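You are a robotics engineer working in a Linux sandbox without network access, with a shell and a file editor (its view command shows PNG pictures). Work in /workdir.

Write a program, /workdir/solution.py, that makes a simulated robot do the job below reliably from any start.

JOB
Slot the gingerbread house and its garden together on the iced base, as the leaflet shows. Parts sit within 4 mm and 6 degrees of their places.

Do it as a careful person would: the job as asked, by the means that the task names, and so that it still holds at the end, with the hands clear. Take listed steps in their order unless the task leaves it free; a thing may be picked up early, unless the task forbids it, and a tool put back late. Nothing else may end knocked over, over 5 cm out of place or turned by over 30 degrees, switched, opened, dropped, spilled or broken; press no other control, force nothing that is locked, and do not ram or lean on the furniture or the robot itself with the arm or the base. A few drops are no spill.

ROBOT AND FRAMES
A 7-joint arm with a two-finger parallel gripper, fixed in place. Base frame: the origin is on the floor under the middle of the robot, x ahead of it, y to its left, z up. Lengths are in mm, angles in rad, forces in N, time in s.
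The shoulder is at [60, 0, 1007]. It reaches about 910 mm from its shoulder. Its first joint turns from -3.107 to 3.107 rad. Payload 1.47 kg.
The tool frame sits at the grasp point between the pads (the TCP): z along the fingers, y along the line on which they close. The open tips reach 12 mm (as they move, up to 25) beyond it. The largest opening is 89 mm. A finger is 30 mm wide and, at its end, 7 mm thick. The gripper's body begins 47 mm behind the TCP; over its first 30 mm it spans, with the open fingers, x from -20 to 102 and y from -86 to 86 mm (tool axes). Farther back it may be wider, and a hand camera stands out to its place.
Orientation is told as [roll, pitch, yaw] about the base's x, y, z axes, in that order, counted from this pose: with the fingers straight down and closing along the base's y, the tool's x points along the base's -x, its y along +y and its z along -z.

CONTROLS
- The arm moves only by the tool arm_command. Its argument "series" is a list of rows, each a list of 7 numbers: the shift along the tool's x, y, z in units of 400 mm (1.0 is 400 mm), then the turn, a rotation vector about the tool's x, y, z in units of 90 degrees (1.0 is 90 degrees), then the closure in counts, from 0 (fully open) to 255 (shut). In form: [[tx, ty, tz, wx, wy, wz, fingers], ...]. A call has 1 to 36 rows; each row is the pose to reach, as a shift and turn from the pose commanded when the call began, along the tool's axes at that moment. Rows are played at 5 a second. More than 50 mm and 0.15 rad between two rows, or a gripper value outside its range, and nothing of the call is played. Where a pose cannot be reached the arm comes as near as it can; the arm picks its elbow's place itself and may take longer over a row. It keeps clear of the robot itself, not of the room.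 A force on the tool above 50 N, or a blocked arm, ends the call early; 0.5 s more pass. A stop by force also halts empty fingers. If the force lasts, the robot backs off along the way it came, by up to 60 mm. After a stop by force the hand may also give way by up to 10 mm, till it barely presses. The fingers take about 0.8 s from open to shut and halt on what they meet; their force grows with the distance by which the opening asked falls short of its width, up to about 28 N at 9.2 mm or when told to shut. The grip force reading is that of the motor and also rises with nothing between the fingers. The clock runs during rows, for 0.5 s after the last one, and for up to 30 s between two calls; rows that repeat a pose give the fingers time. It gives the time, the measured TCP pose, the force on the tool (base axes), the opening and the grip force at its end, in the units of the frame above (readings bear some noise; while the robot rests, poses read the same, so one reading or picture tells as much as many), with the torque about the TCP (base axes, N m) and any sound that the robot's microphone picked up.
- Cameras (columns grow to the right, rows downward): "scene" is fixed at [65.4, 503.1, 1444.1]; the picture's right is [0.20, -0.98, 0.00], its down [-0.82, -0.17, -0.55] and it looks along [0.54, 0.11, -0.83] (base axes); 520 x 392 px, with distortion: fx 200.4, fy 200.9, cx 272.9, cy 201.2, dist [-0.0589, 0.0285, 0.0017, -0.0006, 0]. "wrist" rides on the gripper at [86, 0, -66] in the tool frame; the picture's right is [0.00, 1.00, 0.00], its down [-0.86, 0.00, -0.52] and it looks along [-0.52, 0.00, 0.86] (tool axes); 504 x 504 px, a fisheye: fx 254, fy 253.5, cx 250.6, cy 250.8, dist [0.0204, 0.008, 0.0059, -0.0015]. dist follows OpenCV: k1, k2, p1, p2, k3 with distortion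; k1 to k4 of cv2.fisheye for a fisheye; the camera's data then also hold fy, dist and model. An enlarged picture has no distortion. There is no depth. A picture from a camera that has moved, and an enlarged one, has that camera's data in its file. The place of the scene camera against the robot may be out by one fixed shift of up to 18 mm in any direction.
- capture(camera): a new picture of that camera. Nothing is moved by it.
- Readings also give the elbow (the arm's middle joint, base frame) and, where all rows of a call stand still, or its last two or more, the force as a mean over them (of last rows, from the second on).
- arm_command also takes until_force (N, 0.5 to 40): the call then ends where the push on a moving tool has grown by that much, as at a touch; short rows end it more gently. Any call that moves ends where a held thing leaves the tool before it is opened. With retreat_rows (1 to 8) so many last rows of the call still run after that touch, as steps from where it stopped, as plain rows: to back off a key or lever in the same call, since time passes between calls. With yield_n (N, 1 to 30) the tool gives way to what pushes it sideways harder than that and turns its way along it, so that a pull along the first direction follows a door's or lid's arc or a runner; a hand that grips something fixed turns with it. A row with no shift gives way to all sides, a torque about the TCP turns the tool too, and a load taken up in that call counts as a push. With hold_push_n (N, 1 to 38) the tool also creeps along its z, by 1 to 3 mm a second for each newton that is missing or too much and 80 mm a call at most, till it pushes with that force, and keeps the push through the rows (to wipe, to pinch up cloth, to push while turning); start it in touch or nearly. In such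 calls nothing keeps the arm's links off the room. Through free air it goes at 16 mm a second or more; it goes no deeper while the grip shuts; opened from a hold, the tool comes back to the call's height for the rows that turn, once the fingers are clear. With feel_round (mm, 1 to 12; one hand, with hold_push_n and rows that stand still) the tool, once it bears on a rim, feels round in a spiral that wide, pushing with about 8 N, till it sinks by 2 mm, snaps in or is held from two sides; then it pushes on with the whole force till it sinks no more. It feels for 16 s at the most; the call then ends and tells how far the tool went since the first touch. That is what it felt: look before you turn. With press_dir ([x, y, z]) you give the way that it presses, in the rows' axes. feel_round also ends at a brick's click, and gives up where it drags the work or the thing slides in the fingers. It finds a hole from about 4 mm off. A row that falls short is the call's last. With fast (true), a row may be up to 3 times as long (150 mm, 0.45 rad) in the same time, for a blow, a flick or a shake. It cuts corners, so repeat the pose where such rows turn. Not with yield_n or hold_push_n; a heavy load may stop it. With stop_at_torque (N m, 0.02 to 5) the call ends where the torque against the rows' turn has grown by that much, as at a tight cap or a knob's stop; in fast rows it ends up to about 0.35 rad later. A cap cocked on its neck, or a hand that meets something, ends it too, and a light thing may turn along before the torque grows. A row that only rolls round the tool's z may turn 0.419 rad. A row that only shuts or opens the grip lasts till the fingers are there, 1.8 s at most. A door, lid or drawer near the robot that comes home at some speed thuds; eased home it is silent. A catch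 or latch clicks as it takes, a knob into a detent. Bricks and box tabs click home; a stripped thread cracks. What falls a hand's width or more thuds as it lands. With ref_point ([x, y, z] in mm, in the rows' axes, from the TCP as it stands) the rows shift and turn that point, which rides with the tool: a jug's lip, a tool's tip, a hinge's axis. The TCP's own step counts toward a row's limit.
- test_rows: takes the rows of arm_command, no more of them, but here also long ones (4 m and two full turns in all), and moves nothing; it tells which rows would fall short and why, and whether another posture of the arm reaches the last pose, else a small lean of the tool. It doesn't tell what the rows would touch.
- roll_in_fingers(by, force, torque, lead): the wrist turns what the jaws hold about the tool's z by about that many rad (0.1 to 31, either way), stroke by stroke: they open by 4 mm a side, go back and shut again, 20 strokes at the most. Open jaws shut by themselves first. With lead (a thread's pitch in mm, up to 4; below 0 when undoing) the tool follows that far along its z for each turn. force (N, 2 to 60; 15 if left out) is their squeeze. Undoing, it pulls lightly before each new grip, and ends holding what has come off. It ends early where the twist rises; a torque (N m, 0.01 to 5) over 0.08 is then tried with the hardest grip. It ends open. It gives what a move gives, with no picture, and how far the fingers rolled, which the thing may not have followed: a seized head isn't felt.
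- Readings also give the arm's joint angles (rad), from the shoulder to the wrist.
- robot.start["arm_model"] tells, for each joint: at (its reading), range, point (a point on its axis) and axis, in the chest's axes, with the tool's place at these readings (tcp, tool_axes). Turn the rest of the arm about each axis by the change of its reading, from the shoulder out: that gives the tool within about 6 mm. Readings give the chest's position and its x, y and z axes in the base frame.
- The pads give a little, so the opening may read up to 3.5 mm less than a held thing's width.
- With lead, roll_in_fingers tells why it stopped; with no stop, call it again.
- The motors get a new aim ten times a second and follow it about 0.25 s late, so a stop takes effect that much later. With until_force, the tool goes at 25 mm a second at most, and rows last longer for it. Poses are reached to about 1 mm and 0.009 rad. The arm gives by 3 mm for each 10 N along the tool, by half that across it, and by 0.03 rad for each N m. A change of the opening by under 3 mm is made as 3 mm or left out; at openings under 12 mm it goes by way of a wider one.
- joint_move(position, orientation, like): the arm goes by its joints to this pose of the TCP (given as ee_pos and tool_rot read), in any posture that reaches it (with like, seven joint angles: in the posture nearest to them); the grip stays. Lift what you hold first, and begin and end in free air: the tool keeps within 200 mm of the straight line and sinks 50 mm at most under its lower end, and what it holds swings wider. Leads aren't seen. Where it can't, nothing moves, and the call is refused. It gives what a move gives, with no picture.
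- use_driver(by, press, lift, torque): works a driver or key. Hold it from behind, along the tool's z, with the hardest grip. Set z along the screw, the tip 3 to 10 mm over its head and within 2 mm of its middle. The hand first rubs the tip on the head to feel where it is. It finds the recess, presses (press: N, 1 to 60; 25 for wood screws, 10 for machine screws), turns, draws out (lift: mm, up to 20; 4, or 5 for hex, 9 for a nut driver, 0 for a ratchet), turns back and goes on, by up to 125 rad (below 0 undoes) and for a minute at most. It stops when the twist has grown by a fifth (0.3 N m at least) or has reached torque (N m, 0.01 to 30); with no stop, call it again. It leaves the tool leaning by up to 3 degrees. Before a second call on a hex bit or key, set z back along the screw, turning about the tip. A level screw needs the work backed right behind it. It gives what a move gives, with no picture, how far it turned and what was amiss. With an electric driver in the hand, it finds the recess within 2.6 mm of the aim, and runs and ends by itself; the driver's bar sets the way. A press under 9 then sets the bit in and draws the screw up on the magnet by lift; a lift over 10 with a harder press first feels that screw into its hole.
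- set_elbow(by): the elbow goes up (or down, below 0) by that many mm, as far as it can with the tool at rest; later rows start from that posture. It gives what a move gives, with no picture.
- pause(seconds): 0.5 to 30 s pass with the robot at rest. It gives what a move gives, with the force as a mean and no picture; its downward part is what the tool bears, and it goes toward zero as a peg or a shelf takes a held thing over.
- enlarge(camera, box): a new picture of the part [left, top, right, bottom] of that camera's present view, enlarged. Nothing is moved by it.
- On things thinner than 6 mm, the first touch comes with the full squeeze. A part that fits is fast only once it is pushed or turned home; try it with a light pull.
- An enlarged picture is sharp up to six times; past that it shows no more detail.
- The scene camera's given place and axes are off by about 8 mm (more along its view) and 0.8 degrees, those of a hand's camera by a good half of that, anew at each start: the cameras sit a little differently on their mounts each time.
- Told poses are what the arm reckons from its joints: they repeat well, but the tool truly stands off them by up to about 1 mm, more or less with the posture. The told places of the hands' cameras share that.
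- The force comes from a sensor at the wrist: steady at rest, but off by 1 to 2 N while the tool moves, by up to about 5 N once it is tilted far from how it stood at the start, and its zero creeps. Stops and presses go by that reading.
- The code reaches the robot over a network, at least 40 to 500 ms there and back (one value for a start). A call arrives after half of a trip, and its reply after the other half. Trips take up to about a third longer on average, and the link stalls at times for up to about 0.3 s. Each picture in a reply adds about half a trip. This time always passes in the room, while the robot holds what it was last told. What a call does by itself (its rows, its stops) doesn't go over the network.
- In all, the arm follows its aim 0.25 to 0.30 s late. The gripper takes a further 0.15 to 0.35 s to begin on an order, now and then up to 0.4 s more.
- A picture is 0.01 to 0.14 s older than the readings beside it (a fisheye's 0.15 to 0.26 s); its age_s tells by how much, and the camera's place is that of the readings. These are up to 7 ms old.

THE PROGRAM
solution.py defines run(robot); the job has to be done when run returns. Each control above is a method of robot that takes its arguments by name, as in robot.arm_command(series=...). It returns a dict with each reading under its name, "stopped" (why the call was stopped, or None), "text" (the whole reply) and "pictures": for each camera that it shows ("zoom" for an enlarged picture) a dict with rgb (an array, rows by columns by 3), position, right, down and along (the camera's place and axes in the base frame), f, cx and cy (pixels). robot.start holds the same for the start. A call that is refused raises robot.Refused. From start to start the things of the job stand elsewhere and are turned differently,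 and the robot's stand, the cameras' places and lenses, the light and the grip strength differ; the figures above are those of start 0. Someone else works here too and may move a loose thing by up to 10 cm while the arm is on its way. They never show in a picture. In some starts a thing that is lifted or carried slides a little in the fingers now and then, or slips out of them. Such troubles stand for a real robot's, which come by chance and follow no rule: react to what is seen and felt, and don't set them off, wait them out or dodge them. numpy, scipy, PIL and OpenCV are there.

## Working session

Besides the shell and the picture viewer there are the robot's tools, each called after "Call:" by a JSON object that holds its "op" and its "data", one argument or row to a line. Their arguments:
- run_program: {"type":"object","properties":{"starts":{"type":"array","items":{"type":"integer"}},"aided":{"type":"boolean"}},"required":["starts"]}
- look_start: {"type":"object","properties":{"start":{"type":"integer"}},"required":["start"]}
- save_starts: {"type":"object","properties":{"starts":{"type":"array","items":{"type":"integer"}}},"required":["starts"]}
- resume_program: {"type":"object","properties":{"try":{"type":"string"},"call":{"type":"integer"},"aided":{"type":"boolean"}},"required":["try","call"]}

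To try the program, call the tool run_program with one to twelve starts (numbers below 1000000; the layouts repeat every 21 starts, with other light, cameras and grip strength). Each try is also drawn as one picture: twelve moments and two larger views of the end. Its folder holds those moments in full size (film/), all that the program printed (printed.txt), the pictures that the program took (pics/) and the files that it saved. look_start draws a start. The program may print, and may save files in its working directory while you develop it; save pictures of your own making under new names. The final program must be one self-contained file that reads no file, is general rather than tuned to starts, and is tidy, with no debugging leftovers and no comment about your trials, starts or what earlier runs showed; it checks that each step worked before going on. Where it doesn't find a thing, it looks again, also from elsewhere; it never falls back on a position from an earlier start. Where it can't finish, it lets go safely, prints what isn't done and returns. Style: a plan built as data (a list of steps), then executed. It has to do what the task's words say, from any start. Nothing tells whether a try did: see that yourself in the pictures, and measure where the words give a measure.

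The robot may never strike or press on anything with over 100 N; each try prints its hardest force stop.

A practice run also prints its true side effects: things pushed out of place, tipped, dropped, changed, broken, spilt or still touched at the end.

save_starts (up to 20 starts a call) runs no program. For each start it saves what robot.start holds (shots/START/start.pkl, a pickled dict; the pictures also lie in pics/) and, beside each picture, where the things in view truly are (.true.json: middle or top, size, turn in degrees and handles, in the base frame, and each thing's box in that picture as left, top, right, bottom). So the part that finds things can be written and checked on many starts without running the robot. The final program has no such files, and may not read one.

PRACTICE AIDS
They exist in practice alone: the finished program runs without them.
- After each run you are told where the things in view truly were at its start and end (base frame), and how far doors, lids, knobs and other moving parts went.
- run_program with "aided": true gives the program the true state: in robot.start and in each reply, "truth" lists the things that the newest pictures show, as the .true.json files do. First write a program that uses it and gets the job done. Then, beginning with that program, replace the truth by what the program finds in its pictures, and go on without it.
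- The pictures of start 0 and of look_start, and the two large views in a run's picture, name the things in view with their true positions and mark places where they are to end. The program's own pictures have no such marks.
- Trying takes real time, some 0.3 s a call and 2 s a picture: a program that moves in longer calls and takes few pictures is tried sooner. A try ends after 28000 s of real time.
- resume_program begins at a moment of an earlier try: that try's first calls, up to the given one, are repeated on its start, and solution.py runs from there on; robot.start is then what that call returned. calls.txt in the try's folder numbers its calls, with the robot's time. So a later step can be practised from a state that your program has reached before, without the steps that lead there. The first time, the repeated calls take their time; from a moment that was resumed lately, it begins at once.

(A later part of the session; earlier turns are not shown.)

```bash
cd /workdir; wc -l src/*; cat build.sh; cat src/00_head.py src/60_plan.py
```

```text
   119 src/00_head.py
   184 src/10_solids.py
   126 src/20_shapes.py
   122 src/30_views.py
   146 src/40_fit.py
   238 src/45_search.py
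   238 src/50_arm.py
   225 src/60_plan.py
   312 src/65_grips.py
   551 src/70_scene.py
   180 src/75_insert.py
   288 src/80_build.py
  2729 total
#!/bin/bash
# build.sh [extra files appended]
cat /workdir/src/[0-9]*.py "$@" > /workdir/solution.py
"""Builds the gingerbread house and its garden on the iced base, in the leaflet's order.

Every thing is known by its shape. It is found by its colours, and its pose is then measured by
fitting its outline to the pictures. Lengths are in mm, angles in rad, poses are 4 x 4 matrices.
"""

from collections import namedtuple
from contextlib import suppress
from functools import lru_cache
from itertools import product

import cv2
import numpy as np
from scipy.ndimage import (gaussian_filter, gaussian_filter1d, grey_opening, maximum_filter, minimum_filter,
                           uniform_filter, uniform_filter1d)
from scipy.spatial.transform import Rotation
from scipy.special import expit

X, Y, Z = np.eye(3)
DEG = np.pi / 180


# ---------------------------------------------------------------------------------------------
# Poses
# ---------------------------------------------------------------------------------------------

def unit(v):
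    v = np.asarray(v, float)
    return v / (np.linalg.norm(v, axis=-1, keepdims=True) + 1e-12)


def pose(rotation=np.eye(3), position=(0, 0, 0)):
    T = np.eye(4)
    T[:3, :3], T[:3, 3] = rotation, position
    return T


def shift(x=0.0, y=0.0, z=0.0):
    return pose(position=(x, y, z))


def turn(axis, angle):
    return pose(Rotation.from_rotvec(np.multiply(axis, angle)).as_matrix())


def spot(x, y, z=0.0, yaw=0.0):
    return shift(x, y, z) @ turn(Z, yaw)


def inverse(T):
    return pose(T[:3, :3].T, -T[:3, :3].T @ T[:3, 3])


def twist(step):
    """The pose given by a shift and a rotation vector."""
    return pose(Rotation.from_rotvec(step[3:]).as_matrix(), step[:3])


def between(A, B):
    """The shift and the rotation vector from A to B, in A's axes."""
    T = inverse(A) @ B
    return np.r_[T[:3, 3], Rotation.from_matrix(T[:3, :3]).as_rotvec()]


def apart(A, B):
    """The distance and the angle between two poses."""
    step = between(A, B)
    return np.linalg.norm(step[:3]), np.linalg.norm(step[3:])


def carry(T, points):
    return np.asarray(points, float) @ T[:3, :3].T + T[:3, 3]


def bearing(v):
    return np.arctan2(v[1], v[0])


def wrap(angle):
    return (angle + np.pi) % (2 * np.pi) - np.pi


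def ramp(value, low, high):
    return np.clip((value - low) / (high - low), 0, 1)


class Frame:
    """A pose that rides on another one."""

    def __init__(self, local, parent=None):
        self.local, self.parent = local, parent

    @property
    def pose(self):
        return self.local if self.parent is None else self.parent.pose @ self.local

    @property
    def position(self):
        return self.pose[:3, 3]

    def put(self, T, parent=None):
        self.local, self.parent = (T if parent is None else inverse(parent.pose) @ T), parent

    def rides_on(self, frame):
        return self is frame or (self.parent is not None and self.parent.rides_on(frame))


class Body(Frame):
    """A thing of known shape."""

    def __init__(self, name, shape, local, parent=None):
        super().__init__(local, parent)
        self.name, self.shape = name, shape

    def as_seen(self, points):
        """Where points of the shape are on the thing itself."""
        return points


# ---------------------------------------------------------------------------------------------
# The plan
# ---------------------------------------------------------------------------------------------

# A pinch: the point between the pads, the line on which they close, the width, and what it costs.
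# One that skims takes a part that lies flat, with the pads' corners just over the ground.
# A makeshift one holds well enough to shift a part, but not to set it in.
Pinch = namedtuple("Pinch", "point axis width cost skims makeshift", defaults=(0, False, False))
Step = namedtuple("Step", "kind label place entry board stock")

AS_IS = (np.eye(4),)
EITHER_WAY = (np.eye(4), turn(Z, np.pi))
ON_A_FACE = (UPRIGHT, UPRIGHT.T)
ON_AN_END = (turn(Y, np.pi / 2), turn(Y, -np.pi / 2))
ROLLED = tuple(turn(X, 98 * DEG) @ turn(Z, angle * DEG) for angle in range(0, 360, 15))
FIRMLY = 8.0
TOLERANCE = np.array([4, 6 * DEG])


def flips(group, point):
    """The turns of a symmetry group about a point."""
    return np.array([shift(*point) @ pose(R) @ shift(*-point) for R in Rotation.create_group(group).as_matrix()])


def rocked(axis, degrees):
    """A part's move as it tips in its slot."""
    return shift(z=DEPTH / 2) @ turn(axis, degrees * DEG) @ shift(z=-DEPTH / 2)


class Kind:
    """What is alike in the parts of one kind.

    rests: how it may be turned where it lies on level ground
    stances: how it may be turned where it is stood in a spare slot, to be gripped anew
    squeeze: how far past its width the fingers are told to close, for gingerbread dents
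    window: by how much it may miss its place, along its x and y, and still go in
    slack, wobble: how far it can shift, and turn about its axes, where it stands in stock
    sway: by how many degrees it may be tilted when it hasn't gone in right
    lean: by how many degrees its own weight tips it to its +x, till the hole stops it
    lookalikes: the moves after which it looks much as before
    """

    def __init__(self, shape, symmetries, pinches, rests=ON_A_FACE, stances=(), squeeze=4.6, window=(0.8, 0.5),
                 slack=2, wobble=(4, 0.05, 2), sway=4, lean=0, lookalikes=None):
        self.shape, self.symmetries, self.pinches = shape, symmetries, pinches
        self.rests, self.stances, self.squeeze, self.window = rests, stances, squeeze, window
        self.settles = rocked(Y, lean)
        self.lookalikes = flips("D2", shape.centre) if lookalikes is None else lookalikes
        self.play, self.misfit = freedom((slack, slack, 0.05), wobble), freedom(2, (sway, sway, 4))


class Place(Frame):
    """Where a part is set, along z. The stance is its pose there.

    entry: how far over the place it first meets what takes it, or 0 where it is just set down
    """

    def __init__(self, T, board, entry, window=(2, 2), stance=np.eye(4)):
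        self.put(T, board)
        self.entry, self.window, self.stance = entry, np.array(window), stance

    def goal(self, offset=(0, 0), level=0.0):
        return self.pose @ shift(*offset, level) @ self.stance


class Part(Body):
    """A part of the kit, with the step that puts it in its place."""

    def __init__(self, step, local, parent=None):
        super().__init__(step.label, step.kind.shape, local, parent)
        self.kind, self.step, self.puts, self.rounds = step.kind, step, 0, 0
        self.vain_grips, self.vain_slides = [], []

    @property
    def middle(self):
        return carry(self.pose, self.shape.centre)

    def as_seen(self, points):
        """The fingers squash what they hold."""
        if not isinstance(self.parent, Hold):
            return points
        return carry(inverse(self.local), carry(self.local, points) * (1, self.parent.squash, 1))

    def home(self, base):
        """Its pose in its place, turned the way that is nearest to how it is."""
        place = base.pose @ self.step.place @ self.kind.settles
        return min((place @ T for T in self.kind.symmetries), key=lambda T: apart(T, self.pose)[1])

    def error(self, base):
        """How far the part is from its place, or turned from it, as a share of the tolerance."""
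        middle = shift(*self.shape.centre)
        return np.max(apart(self.home(base) @ middle, self.pose @ middle) / TOLERANCE)

    def level_side(self):
        """The way that is up if the part is all but level, as it may lie on the ground; else None."""
        up = max((self.pose[:3, :3] @ rest[2, :3] for rest in self.kind.rests), key=lambda up: up[2])
        return up if up[2] > np.cos(4 * DEG) else None


class Hold(Frame):
    """Where a part is pinched: y across the pads, and z towards what is up at the part's goal."""

    def __init__(self, arm, part, transfer, origin):
        up = unit((transfer.place.goal() @ transfer.grip)[2, :3] * (1, 0, 1))
        tip = fingertip(transfer.width)
        pads = np.array(list(product(range(-15, 16), [transfer.width / 2], tip - np.arange(20))))
        gaps = part.shape.distance(carry(transfer.grip, pads), 20)
        super().__init__(pose(np.c_[np.cross(Y, up), Y, up], pads[gaps < gaps.min() + 1].mean(0) * (1, 0, 1)), arm.tool)
        self.squash = 1 - np.clip(transfer.width - arm.opening, 0, 1.2) / transfer.width
        self.first, self.width, self.origin, self.place = self.local, transfer.width, origin, transfer.place
        self.flat = transfer.width < THICK + 3 and abs(transfer.grip[1, 1]) > 0.9
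        self.lay_level, self.measured, self.felt = part.level_side() is not None, False, False
        self.skims = self.lay_level and part.kind.rests is ON_A_FACE
        part.local, part.parent = inverse(transfer.grip @ self.local), self

    def play(self, slid):
        """How far the part may be off in the fingers.

        The pads keep a flat one parallel. It may have been taken off centre, and later a touch may turn it.
        """
        if not self.flat:
            return freedom((0.4 if self.skims else 1.5, 0.4, 0.02), 1.5 if self.measured else 0.7)
        if slid:
            return freedom((2, 0.4, 0.5 if self.felt else 4), (0.15, 2, 0.15))
        along, deep, turned = (0.1, 0.1, 1.5) if self.measured else (1.5, 0.5, 0.2)
        return freedom((along, 0.4, deep), (0.15, turned, 0.15))

    def likeliest(self):
        return self.first @ twist(between(self.first, self.local) * (self.flat, 0, 1, 0, self.flat, 0))

    def let_out(self, depth):
        """Takes in that the part reaches that much farther down than it seemed to."""
        self.local, self.felt = self.first @ shift(z=between(self.first, self.local)[2] - depth), True


def by_faces(shape, width=THICK, pitch=5):
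    """Pinches across the faces of a flat part."""
    points = np.array(list(product(np.arange(-60, 61, pitch), [0], np.arange(2, 108, 3))), float)
    return [Pinch(point, Y, width) for point in points[shape.distance(points, 9) < 8]]


def by_edges(width, xs, zs, degrees=0):
    """Pinches across the edges of a flat part, on a line that slopes down to its +x by that angle."""
    return [Pinch(np.array([x, 0.0, z]), turn(Y, degrees * DEG)[:3, 0], width, 3, True) for x, z in product(xs, zs)]


def round_about(heights, width, angles=range(0, 180, 15)):
    """Pinches across the z axis of a round part."""
    return [Pinch(Z * z, turn(Z, angle * DEG)[:3, 0], width) for z in heights for angle in angles]


def makeshift(pinches):
    return [pinch._replace(cost=3, makeshift=True) for pinch in pinches]


TREE_TIPS = by_edges(54, [0], [12]) + by_edges(45.4, [0], [31]) + by_edges(34.8, [0], [49])
GABLE_TABS = makeshift(by_edges(TAB, [39.1], [83.4], 40) + by_edges(TAB, [-39.1], [83.4], -40))

WALLS = Kind(WALL, EITHER_WAY, by_faces(WALL) + by_edges(62, (-50, -25, 0, 25, 50), [31], 90), stances=ON_AN_END)
DOORS = Kind(DOOR, EITHER_WAY, by_faces(DOOR) + by_edges(30, [0], (15, 25, 31)), stances=AS_IS, squeeze=FIRMLY)
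GABLES = Kind(GABLE, EITHER_WAY, by_faces(GABLE) + GABLE_TABS)
SNOWMEN = Kind(SNOWMAN, AS_IS, round_about([38], 22.6, range(-30, 31, 15)) + round_about([16.5], 30),
               AS_IS + ROLLED, squeeze=FIRMLY, window=(0.65, 0.65), wobble=0.3)
ROOFS = Kind(ROOF, EITHER_WAY, round_about([13], 18, [0]) + makeshift(round_about([13], 18, range(15, 180, 15))), AS_IS,
             squeeze=5.3, window=(2, 0.8), wobble=(0.05, 0.05, 4), lookalikes=flips("D2", THICK / 2 * Z))
CHIMNEYS = Kind(CHIMNEY, EITHER_WAY, round_about([30], 31.2, [0]) + round_about([30], 27.2, [90]),
                AS_IS + ON_A_FACE + ON_AN_END + (turn(X, np.pi),), squeeze=4, window=(2, 2), wobble=(0.05, 0.05, 4),
                sway=0.3, lookalikes=flips("O", CHIMNEY.centre))
DARK_TREES = Kind(DARK_TREE, EITHER_WAY, by_faces(DARK_TREE) + TREE_TIPS, stances=AS_IS)
LIGHT_TREES = Kind(LIGHT_TREE, EITHER_WAY, by_faces(LIGHT_TREE) + TREE_TIPS, stances=AS_IS)
CANES = Kind(CANE, AS_IS, by_faces(CANE, 8) + by_edges(8, [0], (24, 28, 32, 35, 38)), squeeze=FIRMLY,
             window=(0.45, 0.45), slack=0.5, wobble=(1.5, 0.5, 10), lean=5.5,
             lookalikes=np.concatenate([shift(z=z) @ flips("D12", 26 * Z) for z in (-8, 0, 8)]))
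FENCES = Kind(FENCE, EITHER_WAY, by_faces(FENCE) + by_edges(70, [0], (15, 26)) + by_edges(36.4, (-28, 0, 28), [18.2], 90),
              stances=ON_AN_END)


def in_slot(x, y, degrees=0):
    return spot(x, y, -DEPTH, degrees * DEG)


def in_stock(x, y):
    return shift(x, y, -STOCK_DEPTH)


def in_hole(x, y):
    return in_stock(x, y) @ turn(Y, 2 * DEG)


def on_slope(side):
    return shift(35.8 * side, 40, 69.8) @ turn(Y, SLOPE * side)


# The leaflet's steps. Places are in the base's frame, the entry is how far over its place a part
# first meets what takes it, and the stock is where the kit holds the part.
PLAN = [
    Step(WALLS, "left side wall", in_slot(-45, 40, 90), DEPTH, "rack", in_stock(66, -60)),
    Step(WALLS, "right side wall", in_slot(45, 40, 90), DEPTH, "rack", in_stock(-66, -60)),
    Step(DOORS, "door", in_slot(0, -12), DEPTH, "rack", in_stock(0, -235)),
    Step(GABLES, "back gable", in_slot(0, 80), 62, "rack", in_stock(66, 0)),
    Step(GABLES, "front gable", in_slot(0, 0), 62, "rack", in_stock(-66, 0)),
    Step(SNOWMEN, "snowman", in_slot(-112, 70), DEPTH, None, None),
    Step(ROOFS, "left roof panel", on_slope(-1), 11, "tray", shift(-64)),
    Step(ROOFS, "right roof panel", on_slope(1), 11, "tray", shift(64)),
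    Step(CHIMNEYS, "chimney", shift(0, 40, 96.9), 0, "tray", shift(0, -177)),
    Step(DARK_TREES, "left dark tree half", in_slot(-102, -35), DEPTH, "rack", in_stock(-34, -120)),
    Step(DARK_TREES, "right dark tree half", in_slot(102, -35), DEPTH, "rack", in_stock(-100, -120)),
    Step(LIGHT_TREES, "left light tree half", in_slot(-102, -35, 90), 66, "rack", in_stock(34, -120)),
    Step(LIGHT_TREES, "right light tree half", in_slot(102, -35, 90), 66, "rack", in_stock(100, -120)),
    Step(CANES, "left candy cane", in_slot(-34, -58, 180), DEPTH, "tray", in_hole(-95.7, -113)),
    Step(CANES, "right candy cane", in_slot(34, -58), DEPTH, "tray", in_hole(-35.7, -113)),
    Step(FENCES, "left fence", in_slot(-78, -94), DEPTH, "rack", in_stock(66, -180)),
    Step(FENCES, "right fence", in_slot(78, -94), DEPTH, "rack", in_stock(-66, -180)),
]


def propped(x, angle):
    """The foot and the stance of a flat part that leans, at that slope, on the front end of a side wall."""
    return shift(x, -16 - (53 * np.cos(angle) + 3.5) / np.sin(angle)), turn(X, angle - np.pi / 2) @ shift(y=-THICK / 2)


SPARE_SLOTS = [step.place for step in PLAN if step.kind is FENCES]
PROPS = [propped(x, degrees * DEG) for degrees in (55, 45, 65, 38) for x in (45, -45)]
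```

```bash
cd /workdir; cat src/80_build.py
```

```text
# ---------------------------------------------------------------------------------------------
# Doing the steps
# ---------------------------------------------------------------------------------------------

class Builder:
    """Carries out the plan.

    The arm goes on for about the overrun before a drop is felt.
    """

    ROUNDS, OVERRUN = 16, 70.0

    def __init__(self, robot):
        self.arm = Arm(robot)
        self.kinematics = self.arm.kinematics
        self.mover = Mover(self.arm, [])
        self.scene = Scene(Eyes(robot, self.arm), self.mover)
        self.planner, self.base = Planner(self.scene), self.scene.base

    def prepare(self):
        self.arm.fingers(gap_for(THICK))
        views = self.scene.survey()
        for part in self.scene.parts:
            if part.step.board is None:
                self.scene.find(part, views)
        with suppress(Trouble):
            self.draw_rack_near()

    def draw_rack_near(self):
        """Pulls the rack round a little by one of its parts, if its far parts are hard to reach."""
        rack, kinematics = self.scene.boards["rack"], self.kinematics
        load = self.scene.load(rack)
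        others = [body for body in self.scene.bodies if body not in load and body is not self.scene.table]
        far = [part for part in load[1:] if part.kind in (WALLS, GABLES)]
        middle = shift(*RACK.centre)

        def moved(x, y, degrees):
            return rack.pose @ middle @ spot(x, y, 0, degrees * DEG) @ inverse(middle)

        def effort(x, y, degrees):
            total = 3 * any((x, y, degrees)) + np.hypot(x, y) / 30 + abs(degrees) / 15
            for part in far:
                grips, widths, costs, _ = grips_of(part.kind)
                usual = (grips[:, 2, 2] < -0.7) & (widths == THICK)
                poses = moved(x, y, degrees) @ part.local @ grips[usual]
                total += np.min(costs[usual] + 2 * leaning(poses) + 2 * kinematics.strain(shift(z=25) @ poses))
            return total

        shifts = [(0, 0)] + [tuple(point) for radius in (20, 38) for point in circle(radius, 0, 0, 7, np.pi, 2 * np.pi)]
        moves = sorted(((*point, degrees) for point in shifts for degrees in range(-21, 22, 7)),
                       key=lambda move: effort(*move))
        for move in moves[:moves.index((0, 0, 0))]:
            way = steps_through([rack.pose, moved(*move)], 8, 0.05)
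            if clearance(RACK, way, others, 7).min() >= min(6, clearance(RACK, rack.pose, others, 7)[0] - 1):
                return self.drag(rack, way[-1])

    def drag(self, board, goal):
        """Slides a board over the table by a part that stands in it."""
        for handle in [part for part in self.scene.load(board)[1:] if part.kind is FENCES]:
            transfer = self.planner.best(handle, [Place(handle.pose, board, 0)])
            if transfer:
                grip = self.grasp(handle, transfer).grip
                way = steps_through([board.pose, goal], 2, 0.01)
                self.arm.follow([T @ handle.local @ grip for T in way], step=3, swing=0.02, until_force=25)
                board.local = self.arm.pose @ inverse(handle.local @ grip)
                self.let_go(transfer.width)
                return self.scene.find_board(board, self.scene.measure_board)

    def approach(self, part, grip, opening):
        """Looks at the part on the way to it, and brings the fingers to it."""
        arm = self.arm
        arm.fingers(opening)
        for back, closely in ((2.5 * STANDOFF, False), (STANDOFF, True)):
            T = part.pose @ grip @ shift(z=-back)
            if self.kinematics.postures(T)[1][0] > 8 or self.mover.room(T)[0] < 3:
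                T = part.pose @ grip @ shift(z=-STANDOFF)
            try:
                self.mover.travel(T)
            except Trouble:
                part.vain_grips.append(part.pose @ grip)
                raise
            if not self.scene.measure(part, closely):
                raise Trouble(f"the {part.name} isn't where it was")
        T, gently = part.pose @ grip, 0 if part.parent else 7
        if arm.follow([T @ shift(z=4 - STANDOFF), T @ shift(z=-gently)], step=4.5, until_force=4.5) and gently:
            arm.follow([T], step=1.2, until_force=3)
        if apart(arm.pose, T)[0] > (4 if gently else 2.5):
            part.vain_grips.append(T)
            self.back_off()
            raise Trouble(f"the fingers met something at the {part.name}")

    def slide(self, part, slide):
        """Pushes a part over the ground, or draws it along under the fingertips, and finds it again."""
        arm = self.arm
        self.approach(part, slide.grip, slide.opening)
        before, start, end = part.middle, arm.pose, shift(*slide.move) @ arm.aim
        if slide.presses:
            way = steps_through([arm.aim, end], 2.5, 0.03)
            for rows in [[arm.aim] * 8] + [way[k:k + 30] for k in range(0, len(way), 30)]:
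                height = shift(z=arm.aim[2, 3] - rows[0][2, 3])
                if not arm.send([height @ T for T in rows], hold_push_n=5, press_dir=(-Z @ arm.aim[:3, :3]).tolist()):
                    break
        else:
            arm.follow([end], step=3, until_force=4)
        part.put(shift(*(arm.pose - start)[:2, 3]) @ part.pose)
        arm.follow([shift(*unit(slide.move) * (0 if slide.presses else -4)) @ arm.aim])
        self.back_off()
        self.search(part)
        part.vain_slides = part.vain_slides + [slide] if np.linalg.norm(part.middle - before) < 7 else []

    def grasp(self, part, transfer):
        """Closes the fingers on the part. Returns the transfer as gripped."""
        arm = self.arm
        self.approach(part, transfer.grip, gap_for(transfer.width))
        lean = np.arctan2(*part.pose[2, 1:3])
        if part.parent and transfer.width < 10 and DEG < abs(lean) < 12 * DEG:
            part.local = part.local @ shift(z=5) @ turn(X, -lean) @ shift(z=-5)
            arm.follow([part.pose @ transfer.grip], step=3, swing=0.04, until_force=4.5)
        off = between(part.pose @ transfer.grip, arm.pose) * (1, 0, 1, 0, 1, 0)
        arm.pinch(transfer.width, part.kind.squeeze + 4 * ramp(transfer.width, 20, 60))
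        if not arm.holds(transfer.width):
            part.vain_grips.append(arm.pose)
            self.let_go(transfer.width)
            raise Trouble(f"the fingers missed the {part.name}")
        return transfer._replace(grip=transfer.grip @ twist(off))

    def back_off(self):
        self.arm.follow([self.arm.aim @ shift(z=-STANDOFF)], step=10)

    def let_go(self, width):
        self.arm.fingers(gap_for(width))
        self.back_off()

    def is_covered(self, part):
        """Tells whether a part of a later step is in place over this one."""
        later = [other for other in self.scene.parts[self.scene.parts.index(part) + 1:] if other.parent is self.base]
        return part.parent is self.base and clearance(part.shape, shift(z=20) @ part.pose, later, 1)[0] < -2

    def way_up(self):
        """The move that frees a loose part once it is held: straight up, or aslant from under something."""
        def rubbing(way):
            poses = [shift(*way * distance) @ self.arm.aim for distance in range(4, 37, 4)]
            return ramp(-self.mover.room(poses, 2), -1, 2).sum() - way[2] + self.kinematics.strain(poses[-1]) / 10

        return 30 * min([Z] + [unit((x, y, z)) for z in (6, 2, 0.8, 0.2) for x, y in circle(1, count=8)], key=rubbing)

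    def pick(self, part, transfer):
        """Takes the part up."""
        arm, depth = self.arm, part.step.entry if part.parent is self.base else STOCK_DEPTH
        transfer = self.grasp(part, transfer)
        origin = Place(part.pose, part.parent, depth)
        Hold(arm, part, transfer, origin)
        if not arm.follow([shift(*((depth + 9) * Z if origin.parent else self.way_up())) @ arm.aim], step=4):
            raise Trouble(f"the {part.name} didn't come up")

    def sits(self, part):
        """Tells whether the part is in its place. At first it has to be well within the tolerance."""
        there = part in self.scene.bodies and not part.rides_on(self.arm.tool)
        return there and part.error(self.base) < (0.75 if part.puts < 3 else 0.95)

    def put(self, part):
        """Sets the held part where it is to go, lets go and looks at it."""
        hold = part.parent
        while not Insertion(self.scene, part).run():
            if not hold.lay_level:
                raise Trouble(f"the {part.name} won't go in")
            hold.place = Place(hold.origin.pose, None, 0)
        part.put(hold.place.goal() @ part.kind.settles if hold.place.parent else part.pose, self.base)
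        if self.sits(part):
            part.puts += 1
        else:
            part.put(part.pose)
        self.let_go(hold.width)
        if not self.scene.examine(part, from_here=True):
            raise Trouble(f"the {part.name} isn't where it was put")
        if part.parent and not self.sits(part):
            self.scene.examine(part)

    def stands(self, part):
        """Tells whether the part stands in a board about as it should, wherever that board is now."""
        if part.parent:
            self.scene.find_board(part.parent, self.scene.measure_board)
            self.scene.know(part)
            if self.scene.examine(part):
                return True
        self.scene.forget(part)
        return False

    def recover(self, part):
        """Finds out how things stand after a trouble."""
        arm, scene = self.arm, self.scene
        if part.rides_on(arm.tool):
            hold = part.parent
            if arm.holds(hold.width):
                return scene.find_board(self.base, scene.measure_board)
            part.put(part.pose)
            scene.forget(part)
            self.let_go(hold.width)
            back, on = ((place.goal() - part.pose)[:3, 3] * (1, 1, 0) for place in (hold.origin, hold.place))
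            way_back = np.linalg.norm(back)
            fell = shift(*unit(back) * min(way_back, self.OVERRUN)) @ part.pose
            for place, close in ((hold.place, np.linalg.norm(on) < 15), (hold.origin, way_back < 2 * self.OVERRUN)):
                part.put(place.goal(), place.parent)
                if close and self.stands(part):
                    return
            part.put(fell)
        elif part in scene.bodies:
            self.stands(part)

    def inspect(self, part):
        """Looks at a part once more. What differs from before has to be seen twice."""
        sat = self.sits(part)
        if not self.is_covered(part) and not (self.scene.examine(part) and self.sits(part) == sat):
            if not self.scene.examine(part):
                self.scene.forget(part)

    def search(self, part):
        """Finds a lost part, and checks the things that it may have struck."""
        if not self.scene.find(part):
            part.rounds += self.ROUNDS // 2
            return
        for board in self.scene.boards.values():
            if clearance(part.shape, part.pose, [board], 120)[0] < 120:
                for other in self.scene.misfits(board):
                    self.inspect(other)

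    def advance(self, part):
        """Does the next thing that brings the part nearer to its place."""
        try:
            if part not in self.scene.bodies:
                self.search(part)
            elif part.rides_on(self.arm.tool):
                self.put(part)
            elif self.is_covered(part):
                raise Trouble(f"something rests on the {part.name}")
            elif transfer := self.planner.onward(part) or self.planner.aside(part):
                self.pick(part, transfer)
                self.put(part)
            elif slide := self.planner.slide(part):
                self.slide(part, slide)
            else:
                raise Trouble(f"no grip suits the {part.name}")
        except Trouble:
            with suppress(Trouble):
                self.recover(part)
        if self.sits(part):
            part.put(part.home(self.base) if part.error(self.base) < 0.5 else part.pose, self.base)

    def work_off(self):
        """Works on the first step that isn't done, till all are."""
        while undone := [part for part in self.scene.parts if not self.sits(part)]:
            part = max(undone, key=lambda part: part.rides_on(self.arm.tool))
            part.rounds += 1
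            if part.rounds > self.ROUNDS:
                raise Trouble(f"the {part.name} can't be put in its place")
            self.advance(part)

    def build(self):
        self.prepare()
        self.work_off()
        for part in self.scene.parts:
            self.inspect(part)
        self.work_off()

    def withdraw(self):
        """Sets down what the hand may still hold, and takes the hand clear."""
        arm, scene = self.arm, self.scene
        for part in [part for part in scene.parts if part.rides_on(arm.tool)]:
            hold = part.parent
            with suppress(Trouble):
                self.mover.travel(shift(z=hold.origin.entry + 15) @ hold.origin.pose @ inverse(part.pose) @ arm.pose)
            arm.follow([shift(z=scene.table.position[2] - arm.pose[2, 3]) @ arm.aim], step=4, until_force=3)
            part.put(part.pose)
            self.let_go(hold.width)
        with suppress(Trouble):
            self.mover.overview(bearing(self.kinematics.outward(self.base.position)), 0)


def run(robot):
    builder = Builder(robot)
    try:
        builder.build()
    except (Trouble, robot.Refused) as trouble:
        print(f"Stopped: {trouble}.")
    left = [part.name for part in builder.scene.parts if not builder.sits(part)]
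    with suppress(robot.Refused):
        builder.withdraw()
    print(f"Not in place: {', '.join(left)}." if left else "The house and its garden are built.")
```

```bash
cd /workdir; cat src/65_grips.py
```

```text
# ---------------------------------------------------------------------------------------------
# Choosing a grip
# ---------------------------------------------------------------------------------------------

# A transfer: the tool's pose on the part, the part's width there, and the place to which it is to go.
Transfer = namedtuple("Transfer", "grip width place cost")

STANDOFF = 45.0
PAD = 15.0


def gap_for(width):
    """The opening with which the fingers pass a part of that width."""
    return int(min(89, width + 10))


def grip_costs(shape, poses, pinch):
    """How poorly the pads hold a shape from each of the tool's poses: infinite where they can't."""
    cell, width = 1.5 if pinch.skims else 3, pinch.width
    pads = np.array(list(product(np.arange(cell / 2 - PAD, PAD, cell), (-0.5, 0.5), -np.arange(1.2, 38, cell))))
    points = pads * (1, width, 1) + Z * fingertip(width)
    touched = carry_many(poses, points)
    gaps = shape.distance(touched)
    touch = (gaps < 1.0) * (1 if pinch.skims else ramp(-pads[:, 2], -1, 12))
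    area = cell ** 2 * np.minimum(touch[:, pads[:, 1] < 0].sum(1), touch[:, pads[:, 1] > 0].sum(1))
    share = touch / (touch.sum(1, keepdims=True) + 1e-9)
    lever = np.abs((share * touched[..., 0]).sum(1) - shape.points[:, 0].mean())
    part = carry_many(np.linalg.inv(poses), shape.points[::8])
    unfit = (hand(gap_for(width))[1].distance(part).min(1) < 1) | (gaps.min(1) < -0.6) | (area < 4 * cell)
    return (2 * np.log(900 / np.clip(area, 1, 900)) + lever / 20 + np.abs(share @ points[:, 0]) / 15
            + 1.5 * ramp(-part[..., 0].mean(1), 0, 15) + np.where(unfit, np.inf, 0))


def approaches(shape, pinch):
    """The tool's poses, in the part's frame, that make the pinch."""
    point, axis, width = pinch[:3]
    if pinch.skims:
        frames = [pose(np.c_[np.cross(side * axis, down), side * axis, down], point + (shape.high[1] - 0.5 + more) * down)
                  for side in (1, -1) for down in (Y, -Y) for more in (0, 5)]
        leans = [shift(x) @ turn(Y, angle * DEG) @ shift(np.sign(angle) * PAD)
                 for angle in range(-65, 66, 5) if abs(angle) > 10 for x in (-2, 0, 2)]
        moves = leans + [shift(x) for x in (-10.5, -5, 0, 5, 10.5)]
    else:
        across = unit(np.cross(axis, -Z if abs(axis[2]) < 0.9 else X))
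        frames = [pose(np.c_[side * across, side * axis, np.cross(across, axis)], point) for side in (1, -1)]
        bites = [(0, 12)] if width < 10 else list(product((-10, -5, 0, 5, 10), (2, 5, 8, 12, 16, 20)))
        moves = [turn(Y, angle * DEG) @ shift(-offset, 0, bite) for angle in range(0, 360, 10) for offset, bite in bites]
    return (np.array(frames)[:, None] @ np.array(moves) @ shift(z=-fingertip(width))).reshape(-1, 4, 4)


@lru_cache(maxsize=None)
def grips_of(kind):
    """Every way to hold a part: the tool's poses in the part's frame, the widths, the costs, and which are makeshift."""
    found = []
    for pinch in kind.pinches:
        poses = approaches(kind.shape, pinch)
        costs = pinch.cost + grip_costs(kind.shape, poses, pinch)
        columns = poses, np.full(len(poses), float(pinch.width)), costs, np.full(len(poses), pinch.makeshift)
        found.append([column[costs < np.inf] for column in columns])
    return [np.concatenate(column) for column in zip(*found)]


def lean_of(poses):
    return np.arccos(np.clip(-poses[..., 2, 2], -1, 1))


def leaning(poses):
    """What it costs to lean the hand so."""
    return np.where(lean_of(poses) < 66 * DEG, (lean_of(poses) / (32 * DEG)) ** 2, np.inf)


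def crowding(room):
    """What it costs to pass things with so little room."""
    return np.where(room < 1.5, np.inf, 3 * ramp(-room, -6, -1.5) ** 2)


def repeating(poses, vain):
    """What it costs to come with the fingers much as they came in vain before."""
    offsets = np.linalg.norm(poses[:, :3, 2:] - vain[:3, 2:], axis=1)
    return 8 * ramp(-offsets @ (40, 1), -30, -8)


def stubbing(poses, width, bodies, least):
    """Infinite where a fingertip would have less than that room as it closes on that width."""
    corners = np.array(list(product((-PAD, 0, PAD), (-1, 1), (0, -10))))
    tips = carry_many(poses, np.concatenate([corners * (1, opening / 2 + 4, 1) + Z * fingertip(opening)
                                             for opening in (width, gap_for(width))]))
    middle, stubbed = tips.mean((0, 1)), np.zeros(len(poses), bool)
    for body in bodies:
        if body.shape.distance(carry(inverse(body.pose), [middle]), 200)[0] < 200:
            stubbed |= body.shape.distance(carry(inverse(body.pose), tips), 2).min(1) < least
    return np.where(stubbed, np.inf, 0)


def choose_transfer(kinematics, part, places, scenery, limit):
    """The best grip, under a limit of cost, that takes the part from where it is to one of the places, or None.

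    At a part that lies loose the fingertips may all but touch the ground.
    """
    grips, widths, own_costs, poor = grips_of(part.kind)
    others, alone = [body for body in scenery if body is not part], [Body("", part.shape, np.eye(4))]
    best = Transfer(None, None, None, limit)
    for place, width in product(places, np.unique(widths)):
        fingers = hand(gap_for(width))[1]
        ends, loose = (part.pose, place.goal()), (part.parent is None, place.parent is None)
        raised = (shift(z=25) @ part.pose, place.goal(level=place.entry + 10))
        eased = [shift(z=3 * lies) @ T for T, lies in zip(ends, loose)]
        quick = [lambda g: sum(leaning(T @ g) for T in ends),
                 lambda g: sum(kinematics.strain(np.array([T @ g, U @ g, T @ g @ shift(z=-STANDOFF)])).max(0)
                               for T, U in zip(ends, raised))]
        quick += [lambda g, T=T: repeating(part.pose @ g, T) for T in part.vain_grips]
        quick += [lambda g, T=T, lies=lies: stubbing(T @ g, width, others, 0 if lies else 1.5)
                  for T, lies in zip(ends, loose)]
        thorough = [lambda g: crowding(3 * clearance(fingers, g, alone, 2))]
        thorough += [lambda g, T=T: crowding(clearance(fingers, T @ g, others, 6)) for T in eased]
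        thorough += [lambda g, T=T: kinematics.postures(T @ g)[1] - kinematics.strain(T @ g) for T in ends]
        thorough += [lambda g, T=T: np.where(kinematics.postures(T @ g @ shift(z=-STANDOFF))[1] < np.inf, 0, np.inf)
                     for T in ends]
        thorough += [lambda g, T=T, back=back: crowding(2 * clearance(fingers, T @ g @ shift(z=-back), others, 3))
                     for T in ends for back in (STANDOFF / 2, STANDOFF)]
        costs = np.where(poor & (place.parent is not None), np.inf, own_costs)

        def sift(rest, checks):
            for check in checks:
                if len(rest):
                    costs[rest] += check(grips[rest])
                    rest = rest[costs[rest] < best.cost]
            return rest[np.argsort(costs[rest])]

        hopeful = sift(np.flatnonzero((widths == width) & (costs < best.cost)), quick)[:1500]
        for batch in np.array_split(hopeful, len(hopeful) // 25 + 1):
            for k in sift(batch[costs[batch] < best.cost], thorough)[:1]:
                best = Transfer(grips[k], width, place, costs[k])
    return best if best.place else None


# A slide: the tool's pose on the part, the fingers' opening, the move, and whether the fingers press on top.
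Slide = namedtuple("Slide", "grip opening move presses")


def fingertips_at(points, yaws, opening):
    """The tool's poses, upright or leaning, with the fingers' lowest edge at each of the points."""
    return np.array([shift(*point) @ tool_turn(yaw) @ turn(Y, lean * DEG)
                     @ shift(np.sign(lean) * PAD, 0, -fingertip(opening))
                     for point, yaw, lean in product(points, yaws, (0, 20, -20, 40, -40))])


def pushes_on(part, move):
    """The slides with the fingertips behind a part, just over the ground."""
    points, ahead, opening = carry(part.pose, part.shape.points), unit(move), 4
    along, across = np.array([ahead, np.cross(Z, ahead)]) @ (points - part.middle).T
    tail = np.r_[part.middle[:2], points[:, 2].min() + 1.8] + ahead * along[np.abs(across) < PAD].min()
    poses = fingertips_at([tail - gap * ahead for gap in range(4, 37, 4)], bearing(ahead) + np.arange(4) * 90 * DEG, opening)
    gaps = clearance(hand(opening)[1], poses, [part], 8)
    clear = clearance(hand(opening)[1], poses @ shift(z=-12), [part], 3) > 2
    return [Slide(inverse(part.pose) @ T, opening, move + gap * ahead, False)
            for T, gap in zip(poses[clear], gaps[clear]) if 2.5 < gap < 7]


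def presses_on(part, move):
    """The slides with the fingertips on top of a part. On a flat face they stand apart."""
    points, ring = carry(part.pose, part.shape.points), np.c_[circle(12, count=6), np.zeros(6)]
    top = points[:, 2].max()
    spots = [part.middle + part.pose[:3, :3] @ (x, 0, z) for x, z in product((-30, -15, 0, 15, 30), repeat=2)]
    spots = [point for point in spots if part.level_side() is not None
             and part.shape.distance(carry(inverse(part.pose), point + ring)).max() < 0]
    opening = 16 if spots else 4
    spots = spots or [min(points[points[:, 2] > top - 1], key=lambda point: np.linalg.norm(point - part.middle))]
    poses = fingertips_at([(x, y, top) for x, y, _ in spots], np.arange(0, 360, 15) * DEG, opening)
    return [Slide(grip, opening, move, True) for grip in inverse(part.pose) @ poses]


class Planner:
    """Chooses where a part goes next: to its place or, where no grip suits both ends, somewhere on the way."""

    EASY, AWKWARD = 3.0, 30.0

    def __init__(self, scene):
        self.scene, self.base, self.kinematics = scene, scene.base, scene.mover.kinematics

    def best(self, part, places, limit=np.inf):
        return choose_transfer(self.kinematics, part, places, self.scene.bodies, limit)

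    def best_from(self, T, part, places, limit=np.inf):
        """The best transfer if the part lay loose at another pose."""
        before = part.local, part.parent
        part.put(T)
        transfer = self.best(part, places, limit)
        part.local, part.parent = before
        return transfer

    def is_free(self, part, place):
        others = [other for other in self.scene.parts if other is not part and other in self.scene.bodies]
        return clearance(part.shape, place.goal(), others, 4)[0] > 3

    def own_places(self, part, turns=None):
        step, kind = part.step, part.kind
        return [Place(self.base.pose @ step.place @ T, self.base, step.entry, kind.window) for T in turns or kind.symmetries]

    def spare_places(self, part):
        """Where the part can stand to be gripped anew: turned round in its own hole, propped up, or in a spare slot."""
        if part.kind in (SNOWMEN, CANES):
            angles = sorted([*range(-150, 0, 30), *range(30, 181, 30)], key=abs)
            places = self.own_places(part, [turn(Z, angle * DEG) for angle in angles])
        elif part.kind is GABLES:
            places = [Place(self.base.pose @ foot, None, 0, stance=stance @ T)
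                      for (foot, stance), T in product(PROPS, EITHER_WAY)]
        else:
            places = [Place(self.base.pose @ slot @ T, self.base, DEPTH, (4, 0.5), stood(part.shape, stance))
                      for slot, T, stance in product(SPARE_SLOTS, EITHER_WAY, part.kind.stances)]
        return [place for place in places if self.is_free(part, place)]

    def onward(self, part):
        """The transfer to the part's place, or the one to a spare place if the two legs cost less."""
        own = self.own_places(part)
        best = self.best(part, own)
        least = best.cost if best else np.inf
        for k, place in enumerate(self.spare_places(part) if part.parent is None else []):
            first = self.best(part, [place], least - self.EASY)
            if first:
                second = self.best_from(place.goal() @ part.kind.settles, part, own, least - first.cost)
                total = first.cost + (second.cost if second else self.AWKWARD + k)
                if total < least:
                    best, least = first, total
        return best

    def clearings(self, part):
        """Points on the boards with room for the part, the roomiest first."""
        others = [body for body in self.scene.bodies if body is not part and isinstance(body, Part)]
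        points = np.concatenate([carry(board.pose, [
            (x, y, 0) for x, y in product(*np.linspace(board.shape.low + 40, board.shape.high - 40, 9).T[:2])])
            for board in self.scene.boards.values()])
        room = np.min([body.shape.distance(carry(inverse(body.pose), points + 5 * Z), 20)
                       + ramp(np.linalg.norm(points - body.middle, axis=1) - body.shape.radius, 0, 100) * 100
                       for body in others], 0)
        score = room - 0.1 * np.linalg.norm(points - part.middle, axis=1) - 0.3 * np.abs(
            np.linalg.norm(points[:, :2] - self.kinematics.points[1, :2], axis=1) - 480)
        chosen = []
        for point in points[np.argsort(-score)]:
            if all(np.linalg.norm(point - other) > 70 for other in chosen):
                chosen.append(point)
        return chosen[:6]

    def aside(self, part):
        """A transfer that lays the part down somewhere clear, from where it can best go on.

        The longer the search lasts, the less is asked.
        """
        rests = sorted(part.kind.rests, key=lambda rest: -rest[2, :3] @ part.pose[2, :3])
        onward, best, least = self.own_places(part) + self.spare_places(part), None, np.inf
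        for k, (rest, point, angle) in enumerate(product(rests[:6], self.clearings(part), (0, 30, -30, 60, -60, 90, -90, 180))):
            yaw = bearing(-self.kinematics.outward(point)) - bearing(rest[:3, 0 if part.kind is WALLS else 2])
            place = Place(spot(*point, yaw + angle * DEG), None, 0, stance=stood(part.shape, rest))
            is_new = np.any(apart(place.goal(), part.pose) > np.array([20, 20 * DEG]))
            if is_new and self.is_free(part, place) and (first := self.best(part, [place])):
                second = self.best_from(place.goal(), part, onward, least)
                best, least = (first, second.cost) if second else (best or first, least)
            if least < 14 + k / 10:
                break
        return best

    def can_be_taken(self, part, T):
        return self.best_from(T, part, [Place(T, None, 0)]) is not None

    def slide(self, part):
        """How to slide a loose part to where it can be gripped; or None. To push it is surer than to draw it."""
        if part.parent:
            return None
        boards, floor = self.scene.boards.values(), carry(part.pose, part.shape.points)[:, 2].min()
        things = [body for body in self.scene.bodies if body is not part and around(body, 0)[:, 2].max() > floor + 3]
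        moves = np.concatenate([circle(radius, count=32) for radius in (12, 24, 40, 65, 100, 140)])
        goals = np.array([shift(*move) @ part.pose for move in moves])
        middles = carry_many(goals, part.shape.centre[None])[:, 0]
        under = (middles * (1, 1, 0) + (floor - 2) * Z)[:, None] + np.c_[circle(15, count=6), np.zeros(6)]
        borne = np.any([body.shape.distance(carry(inverse(body.pose), under), 9).max(1) < 4.5
                        for body in [self.scene.table, *boards]], 0)
        astray = np.min([board.shape.distance(carry(inverse(board.pose), middles), 300) for board in boards], 0)
        reach = np.linalg.norm(middles[:, :2] - self.kinematics.points[1, :2], axis=1)
        costs = (np.linalg.norm(moves, axis=1) / 10 + astray / 8 + 30 * ramp(reach, 620, 820)
                 - clearance(part.shape, goals, things, 20) + np.where(borne, 0, np.inf))[:, None] + (0, 8)
        for vain in part.vain_slides:
            costs += 20 * ramp(unit(moves) @ unit(vain.move[:2]), 0.7, 1)[:, None] + (0, 20 * vain.presses)
        room, found = min(clearance(part.shape, part.pose, things, 1)[0], 1) - 0.8, []
        for k, presses in (divmod(k, 2) for k in np.argsort(costs, None)[:np.isfinite(costs).sum()]):
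            way, move = np.array(steps_through([part.pose, goals[k]], 8, 0.1)), np.r_[moves[k], 0]
            if clearance(part.shape, way, things, 1).min() > room:
                slides = presses_on(part, move) if presses else pushes_on(part, move)
                if slide := self.handiest(part, slides):
                    found.append(slide)
                    if self.can_be_taken(part, goals[k]):
                        return slide
                    if len(found) == 30:
                        break
        return found[0] if found else None

    def handiest(self, part, slides):
        """The handiest of these slides that leaves room for the hand all the way, or None."""
        if not slides:
            return None
        poses, move = part.pose @ [slide.grip for slide in slides], slides[0].move
        costs = leaning(poses) + np.linalg.norm(poses[:, :2, 3] - part.middle[:2], axis=1) / 30
        costs += self.kinematics.strain(np.array([shift(z=25) @ poses, shift(*move) @ poses])).max(0)
        others = [body for body in self.scene.bodies if body is not part]
        for k in np.argsort(costs)[:min(200, np.isfinite(costs).sum())]:
            ends = [poses[k] @ shift(z=-STANDOFF), poses[k], shift(*move) @ poses[k]]
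            path = shift(z=2.5) @ np.array(steps_through(ends, 8, 0.1))
            if all(clearance(hand(slides[k].opening)[1], T, others, 4)[0] > 3.5 for T in path[::-1]):
                if self.kinematics.postures(ends)[1].max() < 6:
                    return slides[k]
        return None
```

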